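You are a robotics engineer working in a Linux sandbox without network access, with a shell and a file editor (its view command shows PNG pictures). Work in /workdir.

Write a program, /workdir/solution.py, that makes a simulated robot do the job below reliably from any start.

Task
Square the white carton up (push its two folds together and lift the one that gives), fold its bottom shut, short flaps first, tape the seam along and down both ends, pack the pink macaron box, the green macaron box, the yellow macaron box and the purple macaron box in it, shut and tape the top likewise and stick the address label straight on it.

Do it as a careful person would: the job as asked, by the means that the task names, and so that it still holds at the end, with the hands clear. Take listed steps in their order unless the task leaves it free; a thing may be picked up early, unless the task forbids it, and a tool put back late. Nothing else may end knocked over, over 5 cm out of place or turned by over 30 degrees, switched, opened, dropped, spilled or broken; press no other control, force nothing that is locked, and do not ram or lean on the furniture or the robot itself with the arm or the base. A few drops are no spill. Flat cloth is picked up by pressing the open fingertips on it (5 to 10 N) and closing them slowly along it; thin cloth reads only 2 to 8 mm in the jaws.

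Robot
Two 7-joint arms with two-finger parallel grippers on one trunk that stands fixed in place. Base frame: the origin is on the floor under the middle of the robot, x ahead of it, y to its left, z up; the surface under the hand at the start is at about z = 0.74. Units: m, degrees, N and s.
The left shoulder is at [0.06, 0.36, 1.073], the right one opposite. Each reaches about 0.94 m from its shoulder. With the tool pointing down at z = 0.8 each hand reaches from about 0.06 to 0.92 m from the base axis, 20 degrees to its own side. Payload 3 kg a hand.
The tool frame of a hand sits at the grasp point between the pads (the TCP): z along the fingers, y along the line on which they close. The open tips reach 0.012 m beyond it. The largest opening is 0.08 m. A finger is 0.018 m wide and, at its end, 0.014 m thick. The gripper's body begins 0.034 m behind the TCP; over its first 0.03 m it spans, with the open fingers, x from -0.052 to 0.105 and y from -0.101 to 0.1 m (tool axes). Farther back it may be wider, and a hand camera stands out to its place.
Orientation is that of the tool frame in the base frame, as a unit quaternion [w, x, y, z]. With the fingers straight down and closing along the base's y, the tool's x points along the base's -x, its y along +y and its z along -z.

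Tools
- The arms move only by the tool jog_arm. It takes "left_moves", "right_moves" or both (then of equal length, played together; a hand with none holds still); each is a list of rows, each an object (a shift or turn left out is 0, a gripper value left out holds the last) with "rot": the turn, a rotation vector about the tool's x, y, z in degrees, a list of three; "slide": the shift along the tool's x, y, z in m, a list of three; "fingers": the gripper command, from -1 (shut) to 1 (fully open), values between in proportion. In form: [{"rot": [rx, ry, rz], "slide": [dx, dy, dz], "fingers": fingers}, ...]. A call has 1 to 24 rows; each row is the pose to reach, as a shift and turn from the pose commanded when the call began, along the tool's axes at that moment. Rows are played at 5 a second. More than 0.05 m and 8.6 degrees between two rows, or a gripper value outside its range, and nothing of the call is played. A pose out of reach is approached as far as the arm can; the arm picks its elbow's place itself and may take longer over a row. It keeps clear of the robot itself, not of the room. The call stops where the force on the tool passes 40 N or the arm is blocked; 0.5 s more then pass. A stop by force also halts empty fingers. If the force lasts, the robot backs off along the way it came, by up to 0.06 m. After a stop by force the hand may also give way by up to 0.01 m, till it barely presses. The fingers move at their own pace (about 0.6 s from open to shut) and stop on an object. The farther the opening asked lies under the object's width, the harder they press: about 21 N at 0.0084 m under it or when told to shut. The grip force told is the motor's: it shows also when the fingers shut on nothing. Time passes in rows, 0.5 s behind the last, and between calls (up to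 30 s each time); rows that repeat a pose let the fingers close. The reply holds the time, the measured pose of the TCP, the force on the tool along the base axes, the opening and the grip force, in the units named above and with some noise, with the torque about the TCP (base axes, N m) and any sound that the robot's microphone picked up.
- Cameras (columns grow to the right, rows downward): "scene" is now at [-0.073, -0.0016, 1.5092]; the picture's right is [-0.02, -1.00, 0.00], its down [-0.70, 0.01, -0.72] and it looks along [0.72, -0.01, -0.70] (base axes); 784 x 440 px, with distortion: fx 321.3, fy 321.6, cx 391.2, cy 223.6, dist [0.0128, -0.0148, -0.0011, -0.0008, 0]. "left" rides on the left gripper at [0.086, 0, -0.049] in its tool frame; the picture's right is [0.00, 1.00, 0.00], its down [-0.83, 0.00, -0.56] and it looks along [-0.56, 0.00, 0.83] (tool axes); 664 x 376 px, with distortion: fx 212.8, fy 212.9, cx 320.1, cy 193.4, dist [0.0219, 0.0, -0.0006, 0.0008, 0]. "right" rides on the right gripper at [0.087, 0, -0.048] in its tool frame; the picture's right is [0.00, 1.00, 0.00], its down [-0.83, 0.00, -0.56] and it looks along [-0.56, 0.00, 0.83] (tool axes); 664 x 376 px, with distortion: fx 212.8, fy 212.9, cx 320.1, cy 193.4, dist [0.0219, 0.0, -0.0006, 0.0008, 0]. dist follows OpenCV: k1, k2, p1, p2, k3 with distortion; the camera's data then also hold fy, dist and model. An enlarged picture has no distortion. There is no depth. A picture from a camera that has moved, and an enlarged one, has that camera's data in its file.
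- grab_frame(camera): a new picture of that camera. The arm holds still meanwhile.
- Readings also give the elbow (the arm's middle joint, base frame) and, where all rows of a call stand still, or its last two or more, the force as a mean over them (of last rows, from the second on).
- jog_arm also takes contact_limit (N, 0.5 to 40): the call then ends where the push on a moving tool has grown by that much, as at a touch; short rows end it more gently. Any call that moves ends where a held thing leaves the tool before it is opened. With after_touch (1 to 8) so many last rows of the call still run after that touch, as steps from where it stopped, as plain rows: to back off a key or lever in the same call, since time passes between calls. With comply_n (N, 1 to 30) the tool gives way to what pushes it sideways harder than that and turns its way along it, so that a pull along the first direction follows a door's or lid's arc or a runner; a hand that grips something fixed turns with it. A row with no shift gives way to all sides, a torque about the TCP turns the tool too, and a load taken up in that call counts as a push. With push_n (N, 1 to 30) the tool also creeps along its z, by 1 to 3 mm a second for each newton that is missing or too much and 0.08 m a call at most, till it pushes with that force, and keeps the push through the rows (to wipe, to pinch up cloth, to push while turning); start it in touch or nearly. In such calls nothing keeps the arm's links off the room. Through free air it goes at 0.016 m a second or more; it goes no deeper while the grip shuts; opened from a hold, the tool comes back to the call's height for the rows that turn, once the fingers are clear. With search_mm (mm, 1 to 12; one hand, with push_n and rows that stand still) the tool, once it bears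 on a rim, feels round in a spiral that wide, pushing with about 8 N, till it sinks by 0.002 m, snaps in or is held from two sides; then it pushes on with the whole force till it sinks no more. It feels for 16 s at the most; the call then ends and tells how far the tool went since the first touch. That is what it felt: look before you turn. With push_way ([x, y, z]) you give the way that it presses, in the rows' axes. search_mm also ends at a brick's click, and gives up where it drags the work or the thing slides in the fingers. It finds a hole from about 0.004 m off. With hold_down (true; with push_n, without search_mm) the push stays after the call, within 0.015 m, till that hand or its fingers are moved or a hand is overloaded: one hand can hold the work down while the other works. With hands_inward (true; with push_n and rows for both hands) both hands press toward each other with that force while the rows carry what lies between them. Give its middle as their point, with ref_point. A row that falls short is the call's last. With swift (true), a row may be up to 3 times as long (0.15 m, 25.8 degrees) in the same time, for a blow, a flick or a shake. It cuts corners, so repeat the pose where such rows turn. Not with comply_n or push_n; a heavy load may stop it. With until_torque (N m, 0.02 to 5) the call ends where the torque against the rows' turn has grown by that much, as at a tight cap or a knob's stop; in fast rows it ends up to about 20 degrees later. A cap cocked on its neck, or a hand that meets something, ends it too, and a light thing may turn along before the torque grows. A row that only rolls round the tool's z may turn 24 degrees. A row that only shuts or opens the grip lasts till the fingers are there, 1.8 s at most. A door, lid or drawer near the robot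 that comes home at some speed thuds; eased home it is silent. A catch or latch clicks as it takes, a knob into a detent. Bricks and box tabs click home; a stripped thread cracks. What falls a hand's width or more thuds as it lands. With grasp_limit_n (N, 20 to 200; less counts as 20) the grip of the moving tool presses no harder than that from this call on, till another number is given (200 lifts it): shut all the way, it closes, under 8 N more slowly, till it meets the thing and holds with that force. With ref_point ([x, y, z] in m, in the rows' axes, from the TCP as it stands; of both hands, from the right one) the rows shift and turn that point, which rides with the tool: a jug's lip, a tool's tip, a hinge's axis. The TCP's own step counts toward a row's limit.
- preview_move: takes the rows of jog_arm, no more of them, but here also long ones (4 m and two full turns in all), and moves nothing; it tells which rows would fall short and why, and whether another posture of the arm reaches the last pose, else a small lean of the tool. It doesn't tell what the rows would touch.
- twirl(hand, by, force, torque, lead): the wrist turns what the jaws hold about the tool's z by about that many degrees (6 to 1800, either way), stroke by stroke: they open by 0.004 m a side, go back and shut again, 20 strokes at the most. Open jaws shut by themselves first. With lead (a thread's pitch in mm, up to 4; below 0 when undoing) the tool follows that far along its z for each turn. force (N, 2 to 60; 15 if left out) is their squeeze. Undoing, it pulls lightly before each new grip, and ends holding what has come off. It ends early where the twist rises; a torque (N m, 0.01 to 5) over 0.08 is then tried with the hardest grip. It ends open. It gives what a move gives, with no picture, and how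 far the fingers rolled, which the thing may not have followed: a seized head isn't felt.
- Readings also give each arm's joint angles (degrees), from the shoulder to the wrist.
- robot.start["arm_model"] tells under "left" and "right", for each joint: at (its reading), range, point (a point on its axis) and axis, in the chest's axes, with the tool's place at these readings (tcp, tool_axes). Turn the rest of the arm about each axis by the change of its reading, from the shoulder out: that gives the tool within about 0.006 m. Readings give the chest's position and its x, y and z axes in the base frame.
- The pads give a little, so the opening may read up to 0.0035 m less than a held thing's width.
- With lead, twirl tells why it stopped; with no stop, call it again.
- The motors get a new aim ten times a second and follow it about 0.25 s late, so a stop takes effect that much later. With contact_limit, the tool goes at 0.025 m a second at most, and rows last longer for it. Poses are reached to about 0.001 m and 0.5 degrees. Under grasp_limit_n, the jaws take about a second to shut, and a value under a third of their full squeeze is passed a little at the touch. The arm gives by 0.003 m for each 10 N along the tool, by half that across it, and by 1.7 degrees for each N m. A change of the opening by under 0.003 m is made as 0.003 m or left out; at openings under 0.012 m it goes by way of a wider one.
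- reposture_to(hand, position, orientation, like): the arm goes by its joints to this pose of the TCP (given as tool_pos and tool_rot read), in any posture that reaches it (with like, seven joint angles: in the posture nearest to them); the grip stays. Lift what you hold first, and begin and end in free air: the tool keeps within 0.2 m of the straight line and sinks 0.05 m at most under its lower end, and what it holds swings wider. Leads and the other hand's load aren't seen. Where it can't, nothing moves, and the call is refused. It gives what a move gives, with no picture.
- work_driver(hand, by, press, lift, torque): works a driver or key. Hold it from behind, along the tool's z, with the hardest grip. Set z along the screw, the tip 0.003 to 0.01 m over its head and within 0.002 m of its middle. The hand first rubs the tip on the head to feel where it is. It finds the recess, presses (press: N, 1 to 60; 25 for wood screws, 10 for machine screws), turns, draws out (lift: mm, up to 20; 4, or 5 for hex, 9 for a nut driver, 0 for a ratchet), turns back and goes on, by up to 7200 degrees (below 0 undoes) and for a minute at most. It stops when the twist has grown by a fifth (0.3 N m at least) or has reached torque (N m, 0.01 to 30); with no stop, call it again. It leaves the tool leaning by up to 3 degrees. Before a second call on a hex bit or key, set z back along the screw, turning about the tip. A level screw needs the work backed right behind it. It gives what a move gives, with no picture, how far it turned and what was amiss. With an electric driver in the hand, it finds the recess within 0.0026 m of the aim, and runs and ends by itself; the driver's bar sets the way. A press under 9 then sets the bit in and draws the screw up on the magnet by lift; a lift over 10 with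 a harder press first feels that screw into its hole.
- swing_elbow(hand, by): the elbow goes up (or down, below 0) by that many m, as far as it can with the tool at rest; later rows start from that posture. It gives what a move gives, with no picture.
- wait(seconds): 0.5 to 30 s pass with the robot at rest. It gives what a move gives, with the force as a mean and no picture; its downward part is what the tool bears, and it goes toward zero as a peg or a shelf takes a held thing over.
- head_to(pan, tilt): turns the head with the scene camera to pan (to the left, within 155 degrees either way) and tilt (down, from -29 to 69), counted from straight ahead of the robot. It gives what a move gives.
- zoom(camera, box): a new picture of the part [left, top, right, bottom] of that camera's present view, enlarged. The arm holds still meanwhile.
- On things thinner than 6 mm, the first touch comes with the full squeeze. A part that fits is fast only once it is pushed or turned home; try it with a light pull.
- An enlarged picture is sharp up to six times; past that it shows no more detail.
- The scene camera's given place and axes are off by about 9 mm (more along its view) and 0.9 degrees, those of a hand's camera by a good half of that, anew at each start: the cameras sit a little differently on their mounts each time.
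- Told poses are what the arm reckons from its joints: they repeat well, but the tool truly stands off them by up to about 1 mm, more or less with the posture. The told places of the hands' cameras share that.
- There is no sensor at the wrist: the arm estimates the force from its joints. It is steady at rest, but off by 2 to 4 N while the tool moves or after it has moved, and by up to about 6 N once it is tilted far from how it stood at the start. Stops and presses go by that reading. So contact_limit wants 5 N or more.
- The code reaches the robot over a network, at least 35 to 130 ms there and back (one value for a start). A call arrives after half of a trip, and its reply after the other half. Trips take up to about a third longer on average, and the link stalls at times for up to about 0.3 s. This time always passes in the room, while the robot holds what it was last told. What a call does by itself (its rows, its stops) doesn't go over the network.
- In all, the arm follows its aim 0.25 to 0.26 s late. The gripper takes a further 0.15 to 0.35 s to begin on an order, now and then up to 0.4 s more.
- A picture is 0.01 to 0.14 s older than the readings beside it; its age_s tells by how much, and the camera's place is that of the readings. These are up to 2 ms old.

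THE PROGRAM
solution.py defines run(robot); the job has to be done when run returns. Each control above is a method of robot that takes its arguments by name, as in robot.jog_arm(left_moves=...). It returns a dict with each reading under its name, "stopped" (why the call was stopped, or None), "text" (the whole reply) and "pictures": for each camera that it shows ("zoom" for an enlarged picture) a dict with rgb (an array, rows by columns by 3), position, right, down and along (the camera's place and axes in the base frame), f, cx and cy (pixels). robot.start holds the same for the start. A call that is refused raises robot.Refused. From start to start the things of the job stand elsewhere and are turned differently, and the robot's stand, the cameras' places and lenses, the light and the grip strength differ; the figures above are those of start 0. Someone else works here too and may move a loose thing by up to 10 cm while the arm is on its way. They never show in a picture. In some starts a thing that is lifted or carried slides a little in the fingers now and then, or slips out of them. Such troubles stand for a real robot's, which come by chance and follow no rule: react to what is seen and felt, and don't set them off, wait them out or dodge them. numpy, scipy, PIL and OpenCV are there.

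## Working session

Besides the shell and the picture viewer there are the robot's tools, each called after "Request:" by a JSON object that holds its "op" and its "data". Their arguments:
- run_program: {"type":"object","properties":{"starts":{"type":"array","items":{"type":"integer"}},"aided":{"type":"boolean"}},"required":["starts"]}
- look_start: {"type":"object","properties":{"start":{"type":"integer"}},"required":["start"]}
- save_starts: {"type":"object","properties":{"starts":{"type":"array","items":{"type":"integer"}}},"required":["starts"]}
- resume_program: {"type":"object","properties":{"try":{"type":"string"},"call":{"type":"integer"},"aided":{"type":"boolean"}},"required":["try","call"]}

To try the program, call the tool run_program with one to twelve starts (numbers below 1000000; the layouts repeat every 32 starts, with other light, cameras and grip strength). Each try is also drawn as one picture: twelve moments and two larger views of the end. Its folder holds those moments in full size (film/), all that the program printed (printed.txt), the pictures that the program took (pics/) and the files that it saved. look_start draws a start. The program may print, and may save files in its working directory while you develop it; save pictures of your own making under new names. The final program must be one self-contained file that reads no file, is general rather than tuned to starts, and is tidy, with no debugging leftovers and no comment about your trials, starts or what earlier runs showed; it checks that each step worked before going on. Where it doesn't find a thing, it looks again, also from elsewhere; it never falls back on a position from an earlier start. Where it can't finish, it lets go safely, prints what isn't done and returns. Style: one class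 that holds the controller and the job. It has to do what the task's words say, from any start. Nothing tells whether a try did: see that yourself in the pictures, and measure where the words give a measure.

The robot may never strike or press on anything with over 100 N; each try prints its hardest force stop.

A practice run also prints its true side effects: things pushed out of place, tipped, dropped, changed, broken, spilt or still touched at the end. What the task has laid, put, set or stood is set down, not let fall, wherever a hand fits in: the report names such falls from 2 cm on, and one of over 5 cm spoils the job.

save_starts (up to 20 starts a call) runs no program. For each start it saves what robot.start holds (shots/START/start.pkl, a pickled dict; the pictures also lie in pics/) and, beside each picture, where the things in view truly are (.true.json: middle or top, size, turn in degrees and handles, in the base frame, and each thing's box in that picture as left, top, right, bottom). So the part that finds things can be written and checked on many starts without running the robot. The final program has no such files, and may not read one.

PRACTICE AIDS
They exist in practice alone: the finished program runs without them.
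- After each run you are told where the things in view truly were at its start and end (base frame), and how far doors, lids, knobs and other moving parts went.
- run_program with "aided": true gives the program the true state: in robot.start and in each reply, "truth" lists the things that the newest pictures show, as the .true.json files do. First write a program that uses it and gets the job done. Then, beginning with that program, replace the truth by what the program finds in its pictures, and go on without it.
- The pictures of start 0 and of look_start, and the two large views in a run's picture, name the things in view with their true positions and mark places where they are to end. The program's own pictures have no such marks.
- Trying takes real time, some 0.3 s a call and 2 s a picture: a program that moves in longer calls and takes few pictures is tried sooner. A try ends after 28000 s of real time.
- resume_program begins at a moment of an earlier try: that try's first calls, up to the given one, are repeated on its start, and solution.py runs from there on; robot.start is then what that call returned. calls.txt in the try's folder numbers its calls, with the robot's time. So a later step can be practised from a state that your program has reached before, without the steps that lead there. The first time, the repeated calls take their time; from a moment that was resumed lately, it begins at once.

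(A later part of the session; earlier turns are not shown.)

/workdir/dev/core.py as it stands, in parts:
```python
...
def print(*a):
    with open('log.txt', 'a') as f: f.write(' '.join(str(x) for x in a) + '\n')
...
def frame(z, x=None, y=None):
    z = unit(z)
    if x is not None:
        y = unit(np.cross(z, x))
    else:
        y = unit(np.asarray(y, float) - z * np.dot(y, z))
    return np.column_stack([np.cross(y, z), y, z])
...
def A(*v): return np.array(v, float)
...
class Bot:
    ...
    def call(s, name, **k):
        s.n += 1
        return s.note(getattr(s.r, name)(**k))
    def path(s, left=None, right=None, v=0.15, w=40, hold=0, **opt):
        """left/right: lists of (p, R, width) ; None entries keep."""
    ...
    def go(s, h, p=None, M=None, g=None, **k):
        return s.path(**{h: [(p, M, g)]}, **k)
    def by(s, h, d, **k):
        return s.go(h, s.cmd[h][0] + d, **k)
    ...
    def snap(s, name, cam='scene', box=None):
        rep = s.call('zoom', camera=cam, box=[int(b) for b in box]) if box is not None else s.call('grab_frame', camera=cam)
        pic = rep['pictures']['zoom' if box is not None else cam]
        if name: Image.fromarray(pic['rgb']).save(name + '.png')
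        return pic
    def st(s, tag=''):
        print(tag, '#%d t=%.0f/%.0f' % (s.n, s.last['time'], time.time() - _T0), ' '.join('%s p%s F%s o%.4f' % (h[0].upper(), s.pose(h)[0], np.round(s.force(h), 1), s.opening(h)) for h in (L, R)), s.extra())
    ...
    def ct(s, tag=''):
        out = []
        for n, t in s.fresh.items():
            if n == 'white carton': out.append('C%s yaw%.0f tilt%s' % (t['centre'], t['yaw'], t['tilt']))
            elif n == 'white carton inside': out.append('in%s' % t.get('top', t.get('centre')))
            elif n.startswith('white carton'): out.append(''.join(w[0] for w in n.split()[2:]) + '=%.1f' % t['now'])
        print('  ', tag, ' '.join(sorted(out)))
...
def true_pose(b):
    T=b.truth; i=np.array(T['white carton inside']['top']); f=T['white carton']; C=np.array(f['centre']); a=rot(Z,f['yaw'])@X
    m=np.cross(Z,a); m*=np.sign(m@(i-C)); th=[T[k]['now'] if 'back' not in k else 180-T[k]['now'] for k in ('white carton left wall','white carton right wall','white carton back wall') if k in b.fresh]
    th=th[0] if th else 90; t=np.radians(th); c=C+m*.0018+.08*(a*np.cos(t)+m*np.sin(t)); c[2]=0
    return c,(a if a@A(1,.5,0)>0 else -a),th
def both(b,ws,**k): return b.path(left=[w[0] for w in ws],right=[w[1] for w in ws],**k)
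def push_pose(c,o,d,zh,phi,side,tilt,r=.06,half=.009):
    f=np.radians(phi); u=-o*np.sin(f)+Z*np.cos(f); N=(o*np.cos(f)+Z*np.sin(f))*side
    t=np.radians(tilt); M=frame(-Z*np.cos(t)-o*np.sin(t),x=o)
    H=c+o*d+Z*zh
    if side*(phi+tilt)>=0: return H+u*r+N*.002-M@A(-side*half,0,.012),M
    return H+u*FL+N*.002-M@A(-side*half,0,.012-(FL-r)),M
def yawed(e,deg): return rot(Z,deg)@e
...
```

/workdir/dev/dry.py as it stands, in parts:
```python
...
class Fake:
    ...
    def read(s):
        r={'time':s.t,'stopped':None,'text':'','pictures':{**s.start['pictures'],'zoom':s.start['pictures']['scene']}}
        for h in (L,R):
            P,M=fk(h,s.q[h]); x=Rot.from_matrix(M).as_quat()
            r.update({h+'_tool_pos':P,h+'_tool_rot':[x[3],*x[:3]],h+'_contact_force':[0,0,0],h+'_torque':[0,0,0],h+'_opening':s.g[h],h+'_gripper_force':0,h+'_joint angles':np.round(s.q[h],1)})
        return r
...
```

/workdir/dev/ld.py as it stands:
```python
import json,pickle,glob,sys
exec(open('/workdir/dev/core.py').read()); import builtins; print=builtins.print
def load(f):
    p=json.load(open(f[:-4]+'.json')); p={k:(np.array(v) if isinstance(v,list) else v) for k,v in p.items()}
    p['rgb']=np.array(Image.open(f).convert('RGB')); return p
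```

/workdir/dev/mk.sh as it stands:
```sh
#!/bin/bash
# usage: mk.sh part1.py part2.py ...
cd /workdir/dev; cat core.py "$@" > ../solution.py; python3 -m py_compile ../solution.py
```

View /workdir/runs/017_start76/d.png

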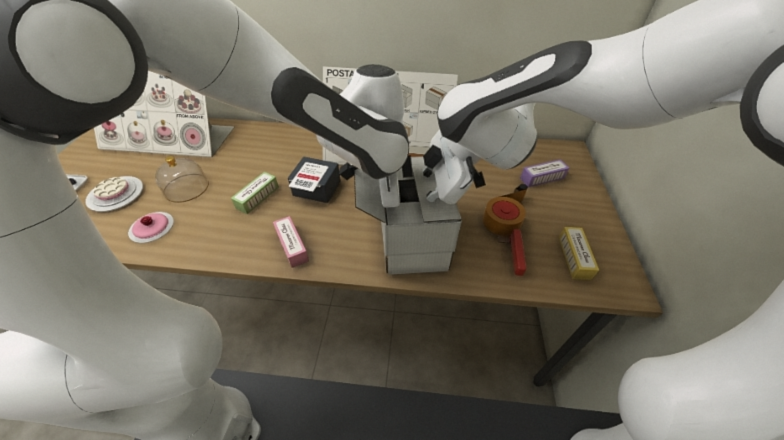

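View /workdir/start0/pics/000_scene.png

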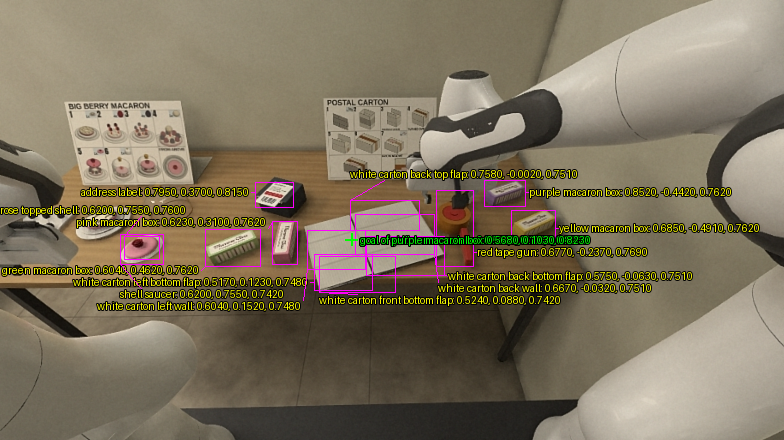

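```bash
cd /workdir; cat runs/014_start76/log.txt | cut -c1-230; echo; cat runs/015_start76/log.txt | cut -c1-230; ls runs; cat dev/ik.py
```

```text
    C[0.481, 0.084, 0.876] yaw-114 tilt90 bbf=-0.0 bw=94.9 fbf=0.1 in[0.556, 0.05, 0.926] lbf=0.0 ltf=0.0 lw=85.1 rbf=-0.0 rtf=0.1 rw=85.1
in #2 t=51/8 L p[0.4681 0.0816 1.0033] F[ 8.1 -1.3 -0.1] o0.0696 R p[0.6368 0.0081 1.0022] F[-6.4  4.6 -0.7] o0.0705 
    C[0.48, 0.085, 0.877] yaw-114 tilt90 bbf=-19.1 btf=-0.0 bw=94.5 fbf=-17.0 ftf=0.0 in[0.555, 0.051, 0.926] lbf=0.0 lw=85.5 rbf=-0.0 rw=85.5
yaw #3 t=54/17 L p[0.5359 0.1213 1.0034] F[-0.3 -4.4  2.3] o0.0696 R p[ 0.5628 -0.0615  1.003 ] F[-0.4  6.2  2.7] o0.0702 
    C[0.544, 0.113, 0.876] yaw-172 tilt90 bbf=-19.5 btf=0.0 bw=93.7 fbf=-17.2 ftf=0.1 in[0.556, 0.032, 0.926] lbf=0.0 lw=86.3 rbf=-0.0 rw=86.3
out-50 #4 t=55/19 L p[0.5325 0.1454 0.9868] F[ 0.1 -1.   4.9] o0.0696 R p[ 0.5664 -0.0852  0.9864] F[-1.8  6.   4.8] o0.0705 
    C[0.544, 0.112, 0.876] yaw-172 tilt90 bbf=-48.4 btf=0.2 bw=93.6 fbf=-46.9 ftf=-0.1 in[0.556, 0.031, 0.926] lbf=0.0 lw=86.4 rbf=-0.0 rw=86.4
out-80 #5 t=56/22 L p[0.5306 0.1602 0.9588] F[1.8 1.  5.7] o0.0693 R p[ 0.5686 -0.1002  0.9595] F[-1.1  3.6  4.9] o0.0705 
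    C[0.544, 0.112, 0.876] yaw-172 tilt90 bbf=-78.2 btf=0.5 bw=93.6 fbf=-78.3 ftf=-0.4 in[0.556, 0.031, 0.926] lbf=0.0 lw=86.4 rbf=-0.0 rw=86.4
rel #6 t=58/26 L p[0.534  0.1354 1.0852] F[0.9 0.8 0.2] o0.0696 R p[ 0.5644 -0.0758  1.0847] F[-1.4  1.4 -0.7] o0.0705 
    C[0.546, 0.112, 0.876] yaw-172 tilt90 bbf=-37.9 btf=0.4 bw=95.1 fbf=-37.8 ftf=-0.2 in[0.558, 0.031, 0.926] lbf=0.0 lw=84.9 rbf=-0.0 rw=84.9
short #8 t=62/32 L p[0.7013 0.0518 0.9962] F[ 0.2  1.9 -1. ] o0.0696 R p[0.398  0.0099 0.9964] F[-0.8  0.7 -1. ] o0.0705 
    C[0.546, 0.112, 0.876] yaw-172 tilt90 bbf=-37.9 bw=95.1 fbf=-37.8 in[0.558, 0.031, 0.926] lbf=0.0 ltf=0.0 lw=84.9 rbf=-0.0 rtf=0.1 rw=84.9
in30 #9 t=64/35 L p[0.6509 0.0454 0.9895] F[6.4 2.6 1.9] o0.0696 R p[0.4492 0.0164 0.9879] F[-5.4  0.7  1.2] o0.0705 
    C[0.539, 0.113, 0.876] yaw-171 tilt90 bbf=-37.8 bw=91.2 fbf=-37.8 in[0.552, 0.032, 0.926] lbf=28.5 ltf=0.0 lw=88.8 rbf=28.9 rtf=0.1 rw=88.8
in60 #10 t=65/38 L p[0.6309 0.0425 0.9698] F[2.4 4.2 3.1] o0.0696 R p[0.4695 0.0193 0.9689] F[-3.8  0.   2.9] o0.0705 
    C[0.539, 0.113, 0.876] yaw-171 tilt90 bbf=-37.8 bw=91.4 fbf=-37.8 in[0.552, 0.032, 0.926] lbf=58.2 ltf=0.0 lw=88.6 rbf=58.9 rtf=0.1 rw=88.6
in90 #11 t=66/41 L p[0.6234 0.0407 0.9423] F[2.2 3.3 6.5] o0.0693 R p[0.4774 0.0208 0.9415] F[-1.6  1.1  5.4] o0.0702 
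    C[0.54, 0.113, 0.876] yaw-171 tilt90 bbf=-37.8 bw=91.5 fbf=-37.8 in[0.553, 0.032, 0.926] lbf=92.8 ltf=0.0 lw=88.5 rbf=94.1 rtf=0.1 rw=88.5
in120 #12 t=67/44 L p[0.6289 0.041  0.9164] F[-1.   1.7 11.4] o0.0696 R p[0.4723 0.02   0.9155] F[3.1 0.5 9.4] o0.0705 
    C[0.54, 0.112, 0.876] yaw-171 tilt90 bbf=-47.5 bw=91.5 fbf=-44.5 in[0.553, 0.032, 0.926] lbf=131.1 ltf=0.0 lw=88.5 rbf=132.4 rtf=0.1 rw=88.5
[ -10.    45.1   47.4   90.   -23.2   69.8 -130.6] [ -3.1  17.1  45.5 131.  -42.   30.2  67.6]
rel #14 t=69/50 L p[0.6227 0.0405 1.0396] F[1.  1.5 0.2] o0.0696 R p[0.4768 0.02   1.0394] F[-1.4  2.4  0.9] o0.0705 
    C[0.542, 0.113, 0.876] yaw-170 tilt90 bbf=-37.8 bw=95.0 fbf=-37.7 in[0.557, 0.032, 0.926] lbf=68.1 ltf=0.0 lw=85.0 rbf=68.9 rtf=0.1 rw=85.0
long #16 t=75/58 L p[0.5267 0.1985 0.9441] F[-0.3  5.4  6.9] o0.0696 R p[ 0.5731 -0.1378  0.9434] F[-1.8 -5.   7.2] o0.0705 
    C[0.542, 0.113, 0.876] yaw-170 tilt90 bbf=-41.7 btf=0.7 bw=95.0 fbf=-41.1 ftf=0.4 in[0.557, 0.033, 0.926] lbf=68.1 lw=85.0 rbf=68.8
0 #18 t=78/64 L p[0.5365 0.1224 1.0042] F[-0.5  3.8  0.9] o0.0696 R p[ 0.5618 -0.063   1.0036] F[-2.8 -1.6  0.5] o0.0705 
    C[0.544, 0.112, 0.878] yaw-172 tilt90 bbf=-0.7 btf=0.7 bw=92.8 fbf=-0.7 ftf=0.4 in[0.556, 0.031, 0.927] lbf=68.0 lw=87.2 rbf=68.8 rw=87.2
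in20 #19 t=79/67 L p[0.5389 0.1164 0.994 ] F[-7.2 29.7 10.4] o0.0696 R p[ 0.5634 -0.058   0.993 ] F[  0.2 -27.2   9.2] o0.0705 
    C[0.54, 0.11, 0.876] yaw-172 tilt90 bbf=7.0 btf=1.4 bw=90.1 fbf=7.1 ftf=-0.2 in[0.552, 0.029, 0.926] lbf=68.3 lw=89.9 rbf=68.9 rw=89.9
   STOP: stopped in row 2 (left hand): the force on the tool passed its limit at 57 N (the readings are from 
in40 #20 t=80/69 L p[0.5413 0.1125 0.9916] F[0.  7.5 0. ] o0.0696 R p[ 0.5668 -0.0636  0.9926] F[ 0.4 -8.   0.1] o0.0705 
    C[0.542, 0.105, 0.876] yaw-172 tilt90 bbf=6.8 btf=0.5 bw=90.1 fbf=6.8 ftf=-2.4 in[0.554, 0.024, 0.926] lbf=68.4 lw=89.9 rbf=68.9 rw=89.9
   STOP: stopped in row 3 (left hand): the force on the tool passed its limit at 54 N (the readings are from 
in60 #21 t=81/72 L p[0.543  0.1193 0.9903] F[-0.5  4.4 -0.3] o0.0696 R p[ 0.5682 -0.0588  0.9894] F[ 0.8 -2.2  0.2] o0.0705 
    C[0.542, 0.111, 0.876] yaw-172 tilt90 bbf=6.8 btf=-0.3 bw=90.1 fbf=6.6 ftf=0.5 in[0.554, 0.03, 0.926] lbf=68.4 lw=89.9 rbf=68.9 rw=89.9
   STOP: stopped in row 3 (left hand): the force on the tool passed its limit at 60 N (the readings are from 
in75 #22 t=82/75 L p[0.5457 0.1187 0.9873] F[2.1 6.1 2.1] o0.0696 R p[ 0.5701 -0.0613  0.9868] F[ 1.  -2.9 -0.8] o0.0702 
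    C[0.544, 0.109, 0.877] yaw-172 tilt90 bbf=6.7 btf=1.4 bw=90.1 fbf=6.7 ftf=-0.5 in[0.555, 0.028, 0.926] lbf=68.2 lw=89.9 rbf=68.8 rw=89.9
   STOP: stopped in row 3 (left hand): the force on the tool passed its limit at 58 N (the readings are from 
in90 #23 t=83/78 L p[0.5479 0.118  0.9837] F[1.2 4.8 0.8] o0.0696 R p[ 0.5733 -0.0632  0.9833] F[ 1.  -4.5  0.7] o0.0702 
    C[0.546, 0.108, 0.876] yaw-172 tilt90 bbf=6.7 btf=-0.6 bw=90.1 fbf=6.6 ftf=0.3 in[0.557, 0.027, 0.926] lbf=68.3 lw=89.9 rbf=68.8 rw=89.9
   STOP: stopped in row 3 (left hand): the force on the tool passed its limit at 45 N (the readings are from 
rel #25 t=84/82 L p[0.5497 0.119  0.9807] F[0.3 9.  1.7] o0.0696 R p[ 0.5749 -0.063   0.981 ] F[ 2.2 -3.   0.2] o0.0705 
    C[0.547, 0.108, 0.876] yaw-172 tilt90 bbf=6.7 btf=-0.4 bw=90.1 fbf=6.6 ftf=0.5 in[0.558, 0.027, 0.926] lbf=68.2 lw=89.9 rbf=68.8 rw=89.9
    C[0.547, 0.108, 0.876] yaw-172 tilt90 bbf=6.7 btf=-0.3 bw=90.1 fbf=6.6 ftf=0.5 in[0.558, 0.027, 0.926] lbf=68.2 lw=89.9 rbf=68.8 rw=89.9
(array([0.5582, 0.027 , 0.    ]), array([ 0.9903,  0.1392, -0.    ]), 89.9)

    C[0.54, 0.112, 0.876] yaw-171 tilt90 bbf=-47.5 bw=91.5 fbf=-44.5 in[0.553, 0.032, 0.926] lbf=131.1 ltf=0.0 lw=88.5 rbf=132.4 rtf=0.1 rw=88.5
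held #2 t=78/65 L p[0.6296 0.0405 0.9128] F[-0.1  2.1  9.9] o0.0696 R p[0.4716 0.0196 0.9129] F[ 1.7  2.6 13.8] o0.0702 
    C[0.54, 0.113, 0.876] yaw-171 tilt90 bbf=-56.6 bw=91.5 fbf=-47.3 in[0.553, 0.032, 0.926] lbf=135.1 ltf=0.0 lw=88.5 rbf=135.6 rtf=0.1 rw=88.5
rel #3 t=80/69 L p[0.6239 0.0395 1.0349] F[0.2 1.7 0.2] o0.0696 R p[0.4754 0.0207 1.0362] F[ 0.3  2.2 -0.2] o0.0705 
    C[0.54, 0.112, 0.876] yaw-170 tilt90 bbf=-37.8 bw=92.4 fbf=-37.8 in[0.554, 0.031, 0.926] lbf=89.5 ltf=0.0 lw=87.6 rbf=91.1 rtf=0.1 rw=87.6
long #5 t=86/78 L p[0.5275 0.1848 0.9638] F[0.3 1.  1.3] o0.0696 R p[ 0.5688 -0.125   0.9638] F[-0.7  0.4  0.6] o0.0705 
    C[0.54, 0.112, 0.876] yaw-170 tilt90 bbf=-37.8 btf=1.2 bw=92.4 fbf=-37.8 ftf=-0.1 in[0.554, 0.031, 0.926] lbf=89.5 lw=87.6 rbf=91.1 rw=87.6
0 #6 t=88/81 L p[0.5372 0.1235 0.9988] F[1.8 5.6 0.3] o0.0696 R p[ 0.5611 -0.0636  0.9989] F[ 0.3 -3.5  0.8] o0.0705 
    C[0.544, 0.112, 0.877] yaw-172 tilt90 bbf=-0.4 btf=1.0 bw=92.5 fbf=-0.5 ftf=-0.0 in[0.556, 0.031, 0.926] lbf=81.5 lw=87.5 rbf=81.8 rw=87.5
in20 #7 t=89/83 L p[0.5397 0.1079 0.9858] F[-0.7  6.1  3. ] o0.0696 R p[ 0.5594 -0.0488  0.9866] F[-0.2 -3.7  1.9] o0.0705 
    C[0.54, 0.111, 0.876] yaw-172 tilt90 bbf=19.9 btf=1.1 bw=90.1 fbf=19.9 ftf=-0.1 in[0.551, 0.03, 0.926] lbf=82.3 lw=89.9 rbf=82.3 rw=89.9
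   STOP: stopped in row 2 (left hand): the force on the tool passed its limit at 45 N (the readings are from 
in40 #8 t=90/85 L p[0.5437 0.1072 0.9846] F[-1.   6.8  2.4] o0.0696 R p[ 0.5628 -0.049   0.9853] F[ 2.5 -4.   1.4] o0.0705 
    C[0.544, 0.11, 0.876] yaw-172 tilt90 bbf=21.1 btf=1.4 bw=90.1 fbf=21.2 ftf=-0.6 in[0.555, 0.029, 0.926] lbf=82.6 lw=89.9 rbf=82.7 rw=89.9
002_start12
003_start12
004_start12
005_start12
006_start12
007_start12
008_start12
008_start3
008_start6
010_start108
010_start12
010_start44
010_start76
011_start108
011_start12
011_start140
011_start44
011_start76
012_start76
013_start12
014_start76
015_start76
016_start76
017_start76
exec(open('/workdir/dev/ld.py').read())
AM=pickle.load(open('/workdir/shots/0/start.pkl','rb'))['arm_model']
CH=A(0,0,1.073)
def fk(h,q,full=False):
    m=AM[h]; Rm=np.eye(3); t=np.zeros(3); pts=[]; axs=[]
    for i in range(7):
        p=np.array(m['point'][i]); a=unit(m['axis'][i])
        pts.append(Rm@p+t+CH); axs.append(Rm@a)
        r=rot(a,q[i]-m['at'][i]); t=t+Rm@(p-r@p); Rm=Rm@r
    P=Rm@np.array(m['tcp'])+t+CH; M=Rm@np.array(m['tool_axes']).T
    return (P,M,np.array(pts),np.array(axs)) if full else (P,M)
def ik(h,p,M,q,it=60,pull=None):
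    lo,hi=np.array(AM[h]['range']).T; q=np.array(q,float)
    for k in range(it):
        P,Mc,pts,axs=fk(h,q,True)
        e=np.r_[p-P,.3*Rot.from_matrix(M@Mc.T).as_rotvec()]
        J=np.vstack([np.cross(axs,P-pts).T,.3*axs.T])
        Ji=J.T@np.linalg.inv(J@J.T+1e-4*np.eye(6))
        g=np.radians(np.maximum(0,lo+20-q)-np.maximum(0,q-hi+20))*.3
        dq=Ji@e+(np.eye(7)-Ji@J)@g*(k<it-8)
        dq*=min(1,.2/max(1e-9,abs(dq).max()))
        q=np.clip(q+np.degrees(dq),lo,hi)
    P,Mc,pts,axs=fk(h,q,True)
    return q,np.linalg.norm(p-P),np.degrees(Rot.from_matrix(M@Mc.T).magnitude()),pts
HOME={L:[-5,-20,0,140,0,55,-5],R:[5,-20,0,140,0,55,5]}
def track(h,poses,q=None,n=8,tag=''):
    q=HOME[h] if q is None else q; p0,M0=fk(h,q)
    for p,M in poses:
        rv=Rot.from_matrix(M0.T@M).as_rotvec(); worst=0
        for k in range(1,n+1):
            q,e,ea,pts=ik(h,p0+(p-p0)*k/n,M0@Rot.from_rotvec(rv*k/n).as_matrix(),q,it=25); worst=max(worst,e+ea/200)
        print(tag,h[0],'q',np.round(q),'err %.3f %.1f worst %.3f'%(e,ea,worst),'elb',np.round(pts[3],2),'wr',np.round(pts[5],2)); p0,M0=p,M
    return q
```

View /workdir/pics/layouts.png

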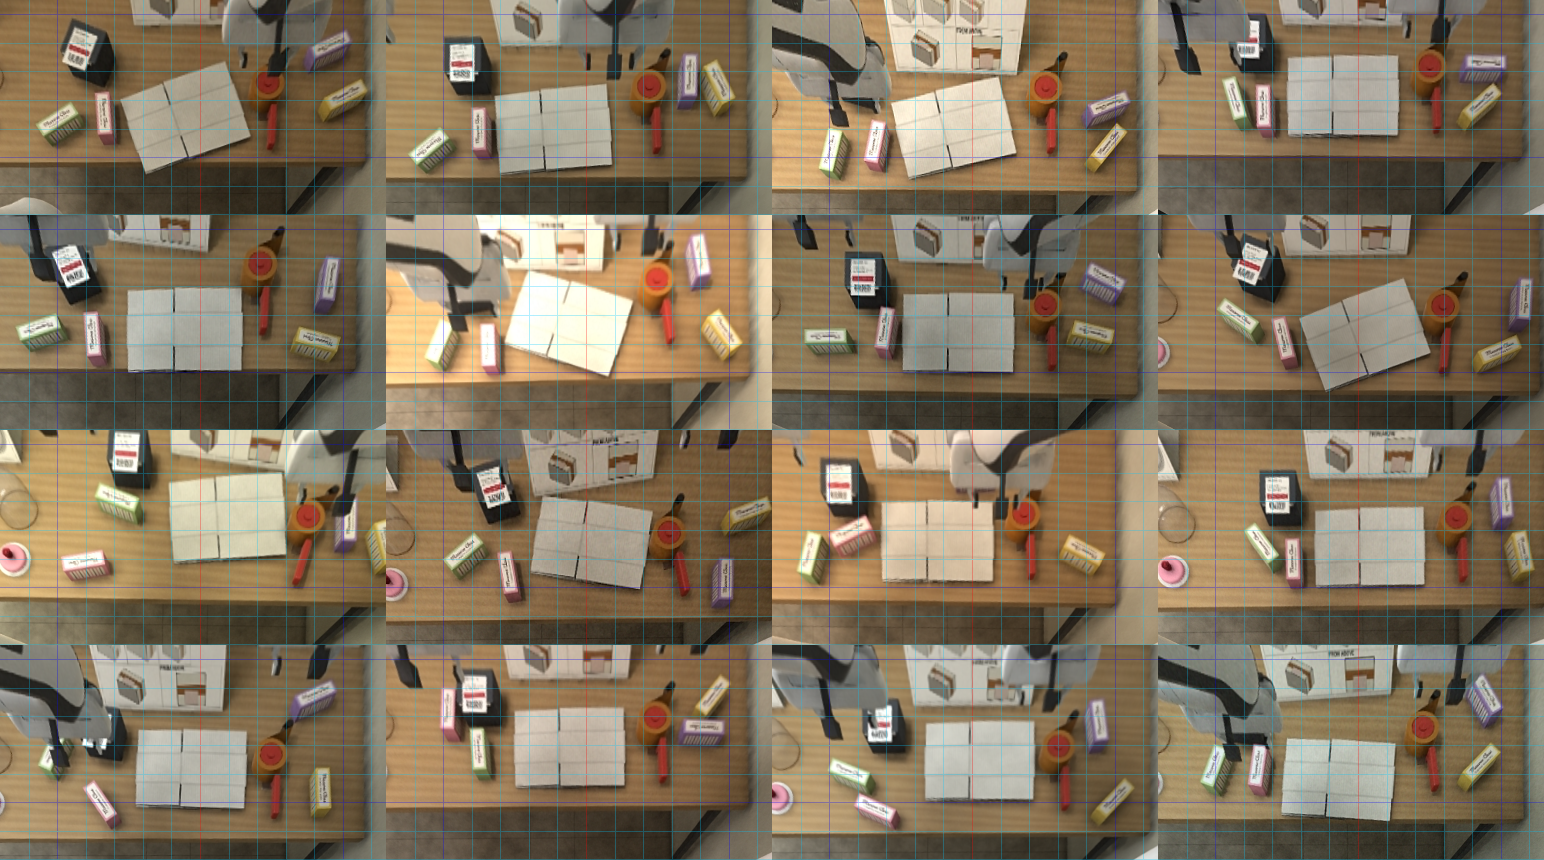

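```bash
cd /workdir; cat dev/lay.py dev/ld.py; ls shots; python3 - <<'E'
import json,pickle
d=json.load(open('/workdir/shots/12/pics/000_scene.true.json'))
for k,v in d.items():
    if isinstance(v,list):
        for t in v: print(t)
    else: print(k,v)
s=pickle.load(open('/workdir/shots/12/start.pkl','rb')); print(s.keys()); print({k:(v if k!='rgb' else v.shape) for k,v in s['pictures']['left'].items()})
E
```

```text
import pickle,json,numpy as np,cv2
exec(open('core.py').read()); import builtins; print=builtins.print
tiles=[]
for s in range(16):
    st=pickle.load(open(f'../shots/{s}/start.pkl','rb')); T={}
    for c in ('scene','left','right'):
        d=json.load(open(f'../shots/{s}/pics/000_{c}.true.json')); k=[k for k in d if isinstance(d[k],list)][0]
        T.update({x['name']:x for x in d[k]})
    im=ortho(st['pictures']['scene'],A(0,0,.745),-Y,-X,(-.7,.65),(-1.05,-.3),res=.0035,grid=.1)
    tiles.append(im)
    i=T['white carton inside']; a=rot(Z,i['yaw'])@X; c=np.array(i['top'])+np.cross(Z,a)*.05+a*.08
    f=lambda n:'%.2f %.2f %4.0f'%(*T[n]['centre'][:2],T[n]['yaw']) if n in T else '-'
    print(s,'flat %.2f %.2f %.0f'%(c[0],c[1],i['yaw']),'| gun',f('red tape gun'),'| lab',f('address label'),'| P',f('pink macaron box'),'G',f('green macaron box'),'Y',f('yellow macaron box'),'V',f('purple macaron box'),'| leaf',f('leaflet'))
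Image.fromarray(np.vstack([np.hstack(tiles[i*4:i*4+4]) for i in range(4)])).save('../pics/m.png')
import json,pickle,glob,sys
exec(open('/workdir/dev/core.py').read()); import builtins; print=builtins.print
def load(f):
    p=json.load(open(f[:-4]+'.json')); p={k:(np.array(v) if isinstance(v,list) else v) for k,v in p.items()}
    p['rgb']=np.array(Image.open(f).convert('RGB')); return p
0
1
10
108
11
12
13
14
140
15
172
2
3
4
44
5
6
7
76
8
9
time_s 0.0
{'name': 'white carton', 'centre': [0.64, 0.111, 0.742], 'size': [0.23, 0.111, 0.004], 'yaw': -92.0, 'tilt': 0, 'foot_top_z': [0.74, 0.743]}
{'name': 'pink macaron box', 'centre': [0.496, 0.338, 0.762], 'size': [0.138, 0.047, 0.045], 'yaw': 34.0, 'tilt': 0, 'foot_top_z': [0.74, 0.785], 'box': [248, 236, 286, 283]}
{'name': 'white carton inside', 'top': [0.59, 0.113, 0.823], 'size': [0.218, 0.148], 'yaw': -92.0}
{'name': 'green macaron box', 'centre': [0.671, 0.499, 0.762], 'size': [0.138, 0.047, 0.045], 'yaw': 156.0, 'tilt': 0, 'foot_top_z': [0.74, 0.785], 'box': [205, 205, 251, 239]}
{'name': 'yellow macaron box', 'centre': [0.539, -0.418, 0.762], 'size': [0.138, 0.047, 0.045], 'yaw': -178.0, 'tilt': 0, 'foot_top_z': [0.74, 0.785], 'box': [497, 218, 531, 261]}
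{'name': 'purple macaron box', 'centre': [0.859, -0.394, 0.762], 'size': [0.138, 0.047, 0.045], 'yaw': -66.0, 'tilt': 0, 'foot_top_z': [0.74, 0.785], 'box': [461, 162, 501, 188]}
{'name': 'address label', 'centre': [0.703, 0.334, 0.815], 'size': [0.076, 0.114, 0.0], 'yaw': -100.0, 'tilt': 0, 'foot_top_z': [0.814, 0.816], 'box': [259, 188, 294, 212]}
{'name': 'white carton left bottom flap', 'centre': [0.549, 0.15, 0.748], 'handles': [[0.515, 0.125, 0.749]], 'moves': 'turns', 'axis': [-0.04, -1.0, 0.03], 'pivot': [0.589, 0.148, 0.748], 'now': 0.0, 'shut_open': [90.0, 0.0], 'box': [306, 235, 358, 257]}
{'name': 'white carton front bottom flap', 'centre': [0.543, 0.115, 0.742], 'handles': [[0.513, 0.153, 0.742]], 'moves': 'turns', 'axis': [0.04, 1.0, 0.0], 'pivot': [0.584, 0.113, 0.742], 'now': 0.0, 'shut_open': [90.0, 0.0], 'box': [306, 237, 379, 259]}
{'name': 'red tape gun', 'centre': [0.608, -0.247, 0.769], 'size': [0.307, 0.125, 0.058], 'yaw': -2.0, 'tilt': 0, 'foot_top_z': [0.74, 0.798], 'handles': [[0.514, -0.261, 0.769]], 'box': [434, 185, 473, 264]}
{'name': 'white carton left wall', 'centre': [0.641, 0.146, 0.748], 'moves': 'turns', 'axis': [-1.0, 0.04, 0.0], 'pivot': [0.638, 0.066, 0.749], 'now': 2.0, 'shut_open': [90.0, 0.0], 'box': [309, 212, 360, 237]}
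{'name': 'label feeder', 'centre': [0.729, 0.329, 0.777], 'size': [0.12, 0.118, 0.075], 'yaw': -100.0, 'tilt': 0, 'foot_top_z': [0.74, 0.815], 'box': [258, 182, 307, 220]}
{'name': 'white carton back bottom flap', 'centre': [0.538, -0.045, 0.751], 'handles': [[0.504, -0.081, 0.751]], 'moves': 'turns', 'axis': [-0.04, -1.0, 0.0], 'pivot': [0.578, -0.047, 0.751], 'now': 0.0, 'shut_open': [90.0, 0.0], 'box': [358, 236, 432, 257]}
{'name': 'white carton back wall', 'centre': [0.634, -0.049, 0.751], 'moves': 'turns', 'axis': [-1.0, 0.04, 0.0], 'pivot': [0.63, -0.164, 0.749], 'now': 178.0, 'shut_open': [90.0, 0.0], 'box': [359, 211, 430, 236]}
{'name': 'white carton left top flap', 'centre': [0.733, 0.143, 0.748], 'handles': [[0.766, 0.142, 0.748]], 'moves': 'turns', 'axis': [0.04, 1.0, -0.03], 'pivot': [0.693, 0.144, 0.748], 'now': 0.0, 'shut_open': [90.0, 0.0], 'box': [315, 196, 361, 213]}
{'name': 'white carton front top flap', 'centre': [0.736, 0.107, 0.742], 'handles': [[0.768, 0.106, 0.742]], 'moves': 'turns', 'axis': [-0.04, -1.0, 0.0], 'pivot': [0.695, 0.109, 0.742], 'now': 0.0, 'shut_open': [90.0, 0.0]}
dict_keys(['stopped', 'text', 'time', 'left_tool_pos', 'left_tool_rot', 'left_contact_force', 'left_torque', 'left_opening', 'left_gripper_force', 'left_joint angles', 'left_elbow', 'right_tool_pos', 'right_tool_rot', 'right_contact_force', 'right_torque', 'right_opening', 'right_gripper_force', 'right_joint angles', 'right_elbow', 'chest position', 'chest axes', 'head pan, tilt', 'pictures', 'arm_model'])
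{'position': array([0.3864, 0.2995, 1.0328]), 'right': array([-2.e-04,  1.e+00,  1.e-04]), 'down': array([0.8276, 0.    , 0.5613]), 'along': array([ 5.614e-01,  3.000e-04, -8.276e-01]), 'f': 212.8, 'cx': 320.1, 'cy': 193.4, 'fy': 212.9, 'dist': array([ 0.0219,  0.    , -0.0006,  0.0008,  0.    ]), 'model': 'radial', 'age_s': 0.031, 'rgb': (376, 664, 3)}
```

```bash
cd /workdir/dev; python3 - <<'E'
s=open('core.py').read()
s=s.replace("    if side*(phi+tilt)>=0: return H+u*r+N*.002-M@A(-side*half,0,.012),M\n","    if side*(phi+tilt)>=0: return H+u*r+N*.002-M@A(-half*np.sign(M[:,0]@N+1e-9),0,.012),M\n")
open('core.py','w').write(s)
E
cat > e12.py <<'E'
def run(robot):
    b = Bot(robot); b.ct()
    c,e=A(.551,.031,0),yawed(X,8); zl,zs=.9315,.928; n=np.cross(Z,e)
    def long(phi,side,tilt=0,dz=0,r=.06,g=.07):
        return [(p+Z*dz,M,g) for p,M in (push_pose(c,o,.0818,zl,phi,side,tilt,r) for o in (n,-n))]
    def ring(az,rad=.16,z=1.07,tilt=0):
        t=np.radians(tilt)
        return [(c+o*rad+Z*z,frame(-Z*np.cos(t)-o*np.sin(t),x=o),.07) for o in (yawed(e,az),yawed(e,az+180))]
    both(b,[ring(a,.16,1.05) for a in (10,35,60,90)]+[long(-55,1,10,.07)],v=.2); both(b,[long(-55,1,10)],v=.15); b.st('long'); b.ct()
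    both(b,[long(p,1,10) for p in (-45,-30,-15,4)],v=.1,hold=8); b.st('0'); b.ct()
    both(b,[long(p,1,10) for p in (-15,-30,-40)],v=.1); b.st('back'); b.ct()
    Mb=frame(-Z,x=n); pb=c+n*.04+Z*zs
    b.path(left=[long(-40,1,10,.07)[0],(pb+Z*.12,Mb,.08),(pb+Z*.06,)],v=.2); b.st('over'); b.ct()
    b.go(L,pb+Z*.008,v=.05); b.st('down'); b.ct()
    b.snap('a')
    rr=lambda p: np.interp(p,[0,50],[.075,.048])
    b.path(right=[long(p,1,10,r=rr(p))[1] for p in (-30,-15,0)],v=.1); b.st('0'); b.ct()
    for ph in (15,30,45,60,75,90):
        r=b.path(right=[long(p,1,10+p/5,r=rr(p))[1] for p in (ph-10,ph-5,ph)],v=.06); b.st('in%d'%ph); b.ct()
        if r['stopped']: return
    b.by(R,-Z*.003); b.st('press'); b.ct()
    b.path(left=[(pb+Z*.12,),long(-40,1,10,.07)[0],long(-40,1,10)[0]],v=.2); b.st('out'); b.ct()
    b.path(left=[long(p,1,10)[0] for p in (-30,-15,0)],v=.1); b.st('0'); b.ct()
    for ph in (30,60,90):
        r=b.path(left=[long(p,1,10+p/5,r=rr(p))[0] for p in (ph-20,ph-10,ph)],v=.08); b.st('in%d'%ph); b.ct()
        if r['stopped']: return
    b.by(L,-Z*.002)
    b.call('wait',seconds=6); b.st('held'); b.ct()
    both(b,[long(70,1,25,r=.05),long(45,1,20,r=.05),ring(90,.2,1.1)],v=.1); b.st('rel'); b.ct()
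    b.snap('e'); b.ct(); print(true_pose(b))
E
python3 dry.py e12.py; ./mk.sh e12.py; sed -n 38,44p ../runs/014_start76/calls.txt
```

```text
long #3
0 #4
back #5
over #6
down #7
0 #8
in15 #9
in30 #10
in45 #11
   !! call 12 clear (0.008, 2, 15, 14) r err 0.000 lim (54, 4) low 0.965 q[ 19  14  12 120  27  41 -87]
in60 #12
   !! call 13 clear (-0.009, 3, 15, 14) r err 0.000 lim (54, 4) low 0.955 q[ 19  15  14 119  31  39 -89]
in75 #13
   !! call 14 clear (-0.012, 1, 15, 14) r err 0.000 lim (54, 4) low 0.937 q[ 17  17  15 120  36  38 -94]
in90 #14
   !! call 15 clear (-0.012, 0, 15, 14) r err 0.000 lim (54, 4) low 0.934 q[ 17  17  15 120  36  38 -94]
press #15
   !! call 16 clear (-0.008, 0, 14, 14) l err 0.000 lim (38, 4) low 1.001 q[ 13  -2   7 136  14  42 -72]
out #16
0 #17
in30 #18
in60 #19
   !! call 20 clear (0.009, 2, 14, 14) l err 0.000 lim (43, 4) low 0.937 q[ 15   9  14 131  43  30 -90]
in90 #20
   !! call 21 clear (0.009, 0, 14, 14) l err 0.000 lim (43, 4) low 0.935 q[ 15  10  14 131  44  29 -90]
held #21
   !! call 22 clear (0.004, 0, 14, 14) l err 0.000 lim (42, 4) low 0.960 q[ 10 -13   6 128   1  64 -67] r err 0.000 lim (54, 4) low 0.960 q[ 16   0   5 114   0  66 -78]
rel #22
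(array([0.6326, 0.0313, 0.    ]), array([ 0.0349,  0.9994, -0.    ]), 2.0)
sim time 40
38 65.7 s jog_arm
39 66.9 s jog_arm
40 67.0 s grab_frame
41 69.3 s jog_arm
42 73.9 s jog_arm
43 75.0 s jog_arm
44 75.1 s grab_frame
```

```bash
cd /workdir/dev; sed -i 's/pb=c+n\*.04+Z\*zs/pb=c+n*.05+Z*zs/; s/np.interp(p,\[0,50\],\[.075,.048\])/np.interp(p,[0,50,90],[.075,.048,.042])/; s/10+p\/5/10+p*.28/g; s/long(70,1,25,r=.05),long(45,1,20,r=.05)/long(70,1,30,r=.045),long(45,1,25,r=.05)/' e12.py; python3 dry.py e12.py | grep -B1 '!!'; ./mk.sh e12.py
```

```text
in60 #12
   !! call 13 clear (0.011, 1, 15, 14) r err 0.000 lim (54, 4) low 0.943 q[ 16  15  15 120  40  40 -98]
in75 #13
   !! call 14 clear (0.011, 0, 15, 14) r err 0.000 lim (53, 4) low 0.924 q[  14   17   17  121   47   39 -105]
```

Request:
{"op": "resume_program", "data": {"try": "014_start76", "call": 41, "aided": true}}

```text
start 76: the program ran to its end; ended at 113 s after 24 calls; force stops 0; side effects: none; picture: runs/018_start76/film.png
truly, at the start (base frame, m): white carton middle [0.64, 0.111, 0.742], turned -92.0 degrees; pink macaron box middle [0.496, 0.338, 0.762], turned 35.0 degrees; white carton inside top [0.59, 0.113, 0.823], turned -92.0 degrees; green macaron box middle [0.671, 0.5, 0.762], turned 156.0 degrees; yellow macaron box middle [0.539, -0.418, 0.762], turned -178.0 degrees; purple macaron box middle [0.86, -0.393, 0.762], turned -66.0 degrees; address label middle [0.703, 0.334, 0.815], turned -100.0 degrees; white carton right bottom flap middle [0.54, -0.08, 0.745], turned to -0.0 degrees (shut 90.0, open 0.0); white carton back bottom flap middle [0.538, -0.045, 0.751], turned to 0.0 degrees (shut 90.0, open 0.0); white carton back wall middle [0.634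, -0.048, 0.751], turned to 178.0 degrees (shut 90.0, open 0.0); red tape gun middle [0.608, -0.247, 0.769], turned -2.0 degrees; white carton back top flap middle [0.73, -0.052, 0.751], turned to 0.0 degrees (shut 90.0, open 0.0); white carton front bottom flap middle [0.543, 0.115, 0.742], turned to 0.0 degrees (shut 90.0, open 0.0); label feeder middle [0.729, 0.329, 0.777], turned -100.0 degrees; white carton left bottom flap middle [0.549, 0.15, 0.748], turned to 0.0 degrees (shut 90.0, open 0.0); white carton left wall middle [0.641, 0.146, 0.748], turned to 2.0 degrees (shut 90.0, open 0.0)
truly, at the end (base frame, m): white carton middle [0.555, 0.125, 0.876], turned -172.0 degrees; pink macaron box middle [0.496, 0.338, 0.762], turned 35.0 degrees; white carton inside top [0.566, 0.044, 0.926], turned -172.0 degrees; green macaron box middle [0.671, 0.5, 0.762], turned 156.0 degrees; yellow macaron box middle [0.539, -0.418, 0.762], turned -178.0 degrees; purple macaron box middle [0.86, -0.393, 0.762], turned -66.0 degrees; address label middle [0.703, 0.334, 0.815], turned -100.0 degrees; white carton front bottom flap middle [0.559, 0.094, 0.957], turned to 51.8 degrees (shut 90.0, open 0.0); white carton back bottom flap middle [0.567, -0.006, 0.957], turned to 52.4 degrees (shut 90.0, open 0.0); white carton back wall middle [0.572, -0.038, 0.876], turned to 92.4 degrees (shut 90.0, open 0.0); white carton right bottom flap middle [0.488, 0.031, 0.929], turned to 88.8 degrees (shut 90.0, open 0.0); white carton left bottom flap middle [0.638, 0.056, 0.929], turned to 88.8 degrees (shut 90.0, open 0.0); white carton right wall middle [0.448, 0.027, 0.876], turned to 87.6 degrees (shut 90.0, open 0.0); white carton left wall middle [0.679, 0.061, 0.876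], turned to 87.6 degrees (shut 90.0, open 0.0); white carton front top flap middle [0.555, 0.124, 0.78], turned to 1.4 degrees (shut 90.0, open 0.0); red tape gun middle [0.608, -0.247, 0.769], turned -2.0 degrees
truly, parts that move: white carton right bottom flap turns from 90 (shut) to 0 (open) degrees: -0 at the start, -0 to 132.4 on the way, 88.8 at the end; white carton back bottom flap turns from 90 (shut) to 0 (open) degrees: 0 at the start, -47.5 to 89.8 on the way, 52.4 at the end; white carton back wall turns from 90 (shut) to 0 (open) degrees: 178 at the start, 91.3 to 178 on the way, 92.4 at the end; white carton back top flap turns from 90 (shut) to 0 (open) degrees: 0 at the start, 0 to 7.7 on the way, 7.5 at the end; white carton front bottom flap turns from 90 (shut) to 0 (open) degrees: 0 at the start, -44.5 to 89.7 on the way, 51.8 at the end; white carton left bottom flap turns from 90 (shut) to 0 (open) degrees: 0 at the start, 0 to 131.1 on the way, 88.8 at the end; white carton left wall turns from 90 (shut) to 0 (open) degrees: 2 at the start, 2 to 88.7 on the way, 87.6 at the end; white carton right wall turns from 90 (shut) to 0 (open) degrees: 88.5 at the start, 85 to 88.7 on the way, 87.6 at the end
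```

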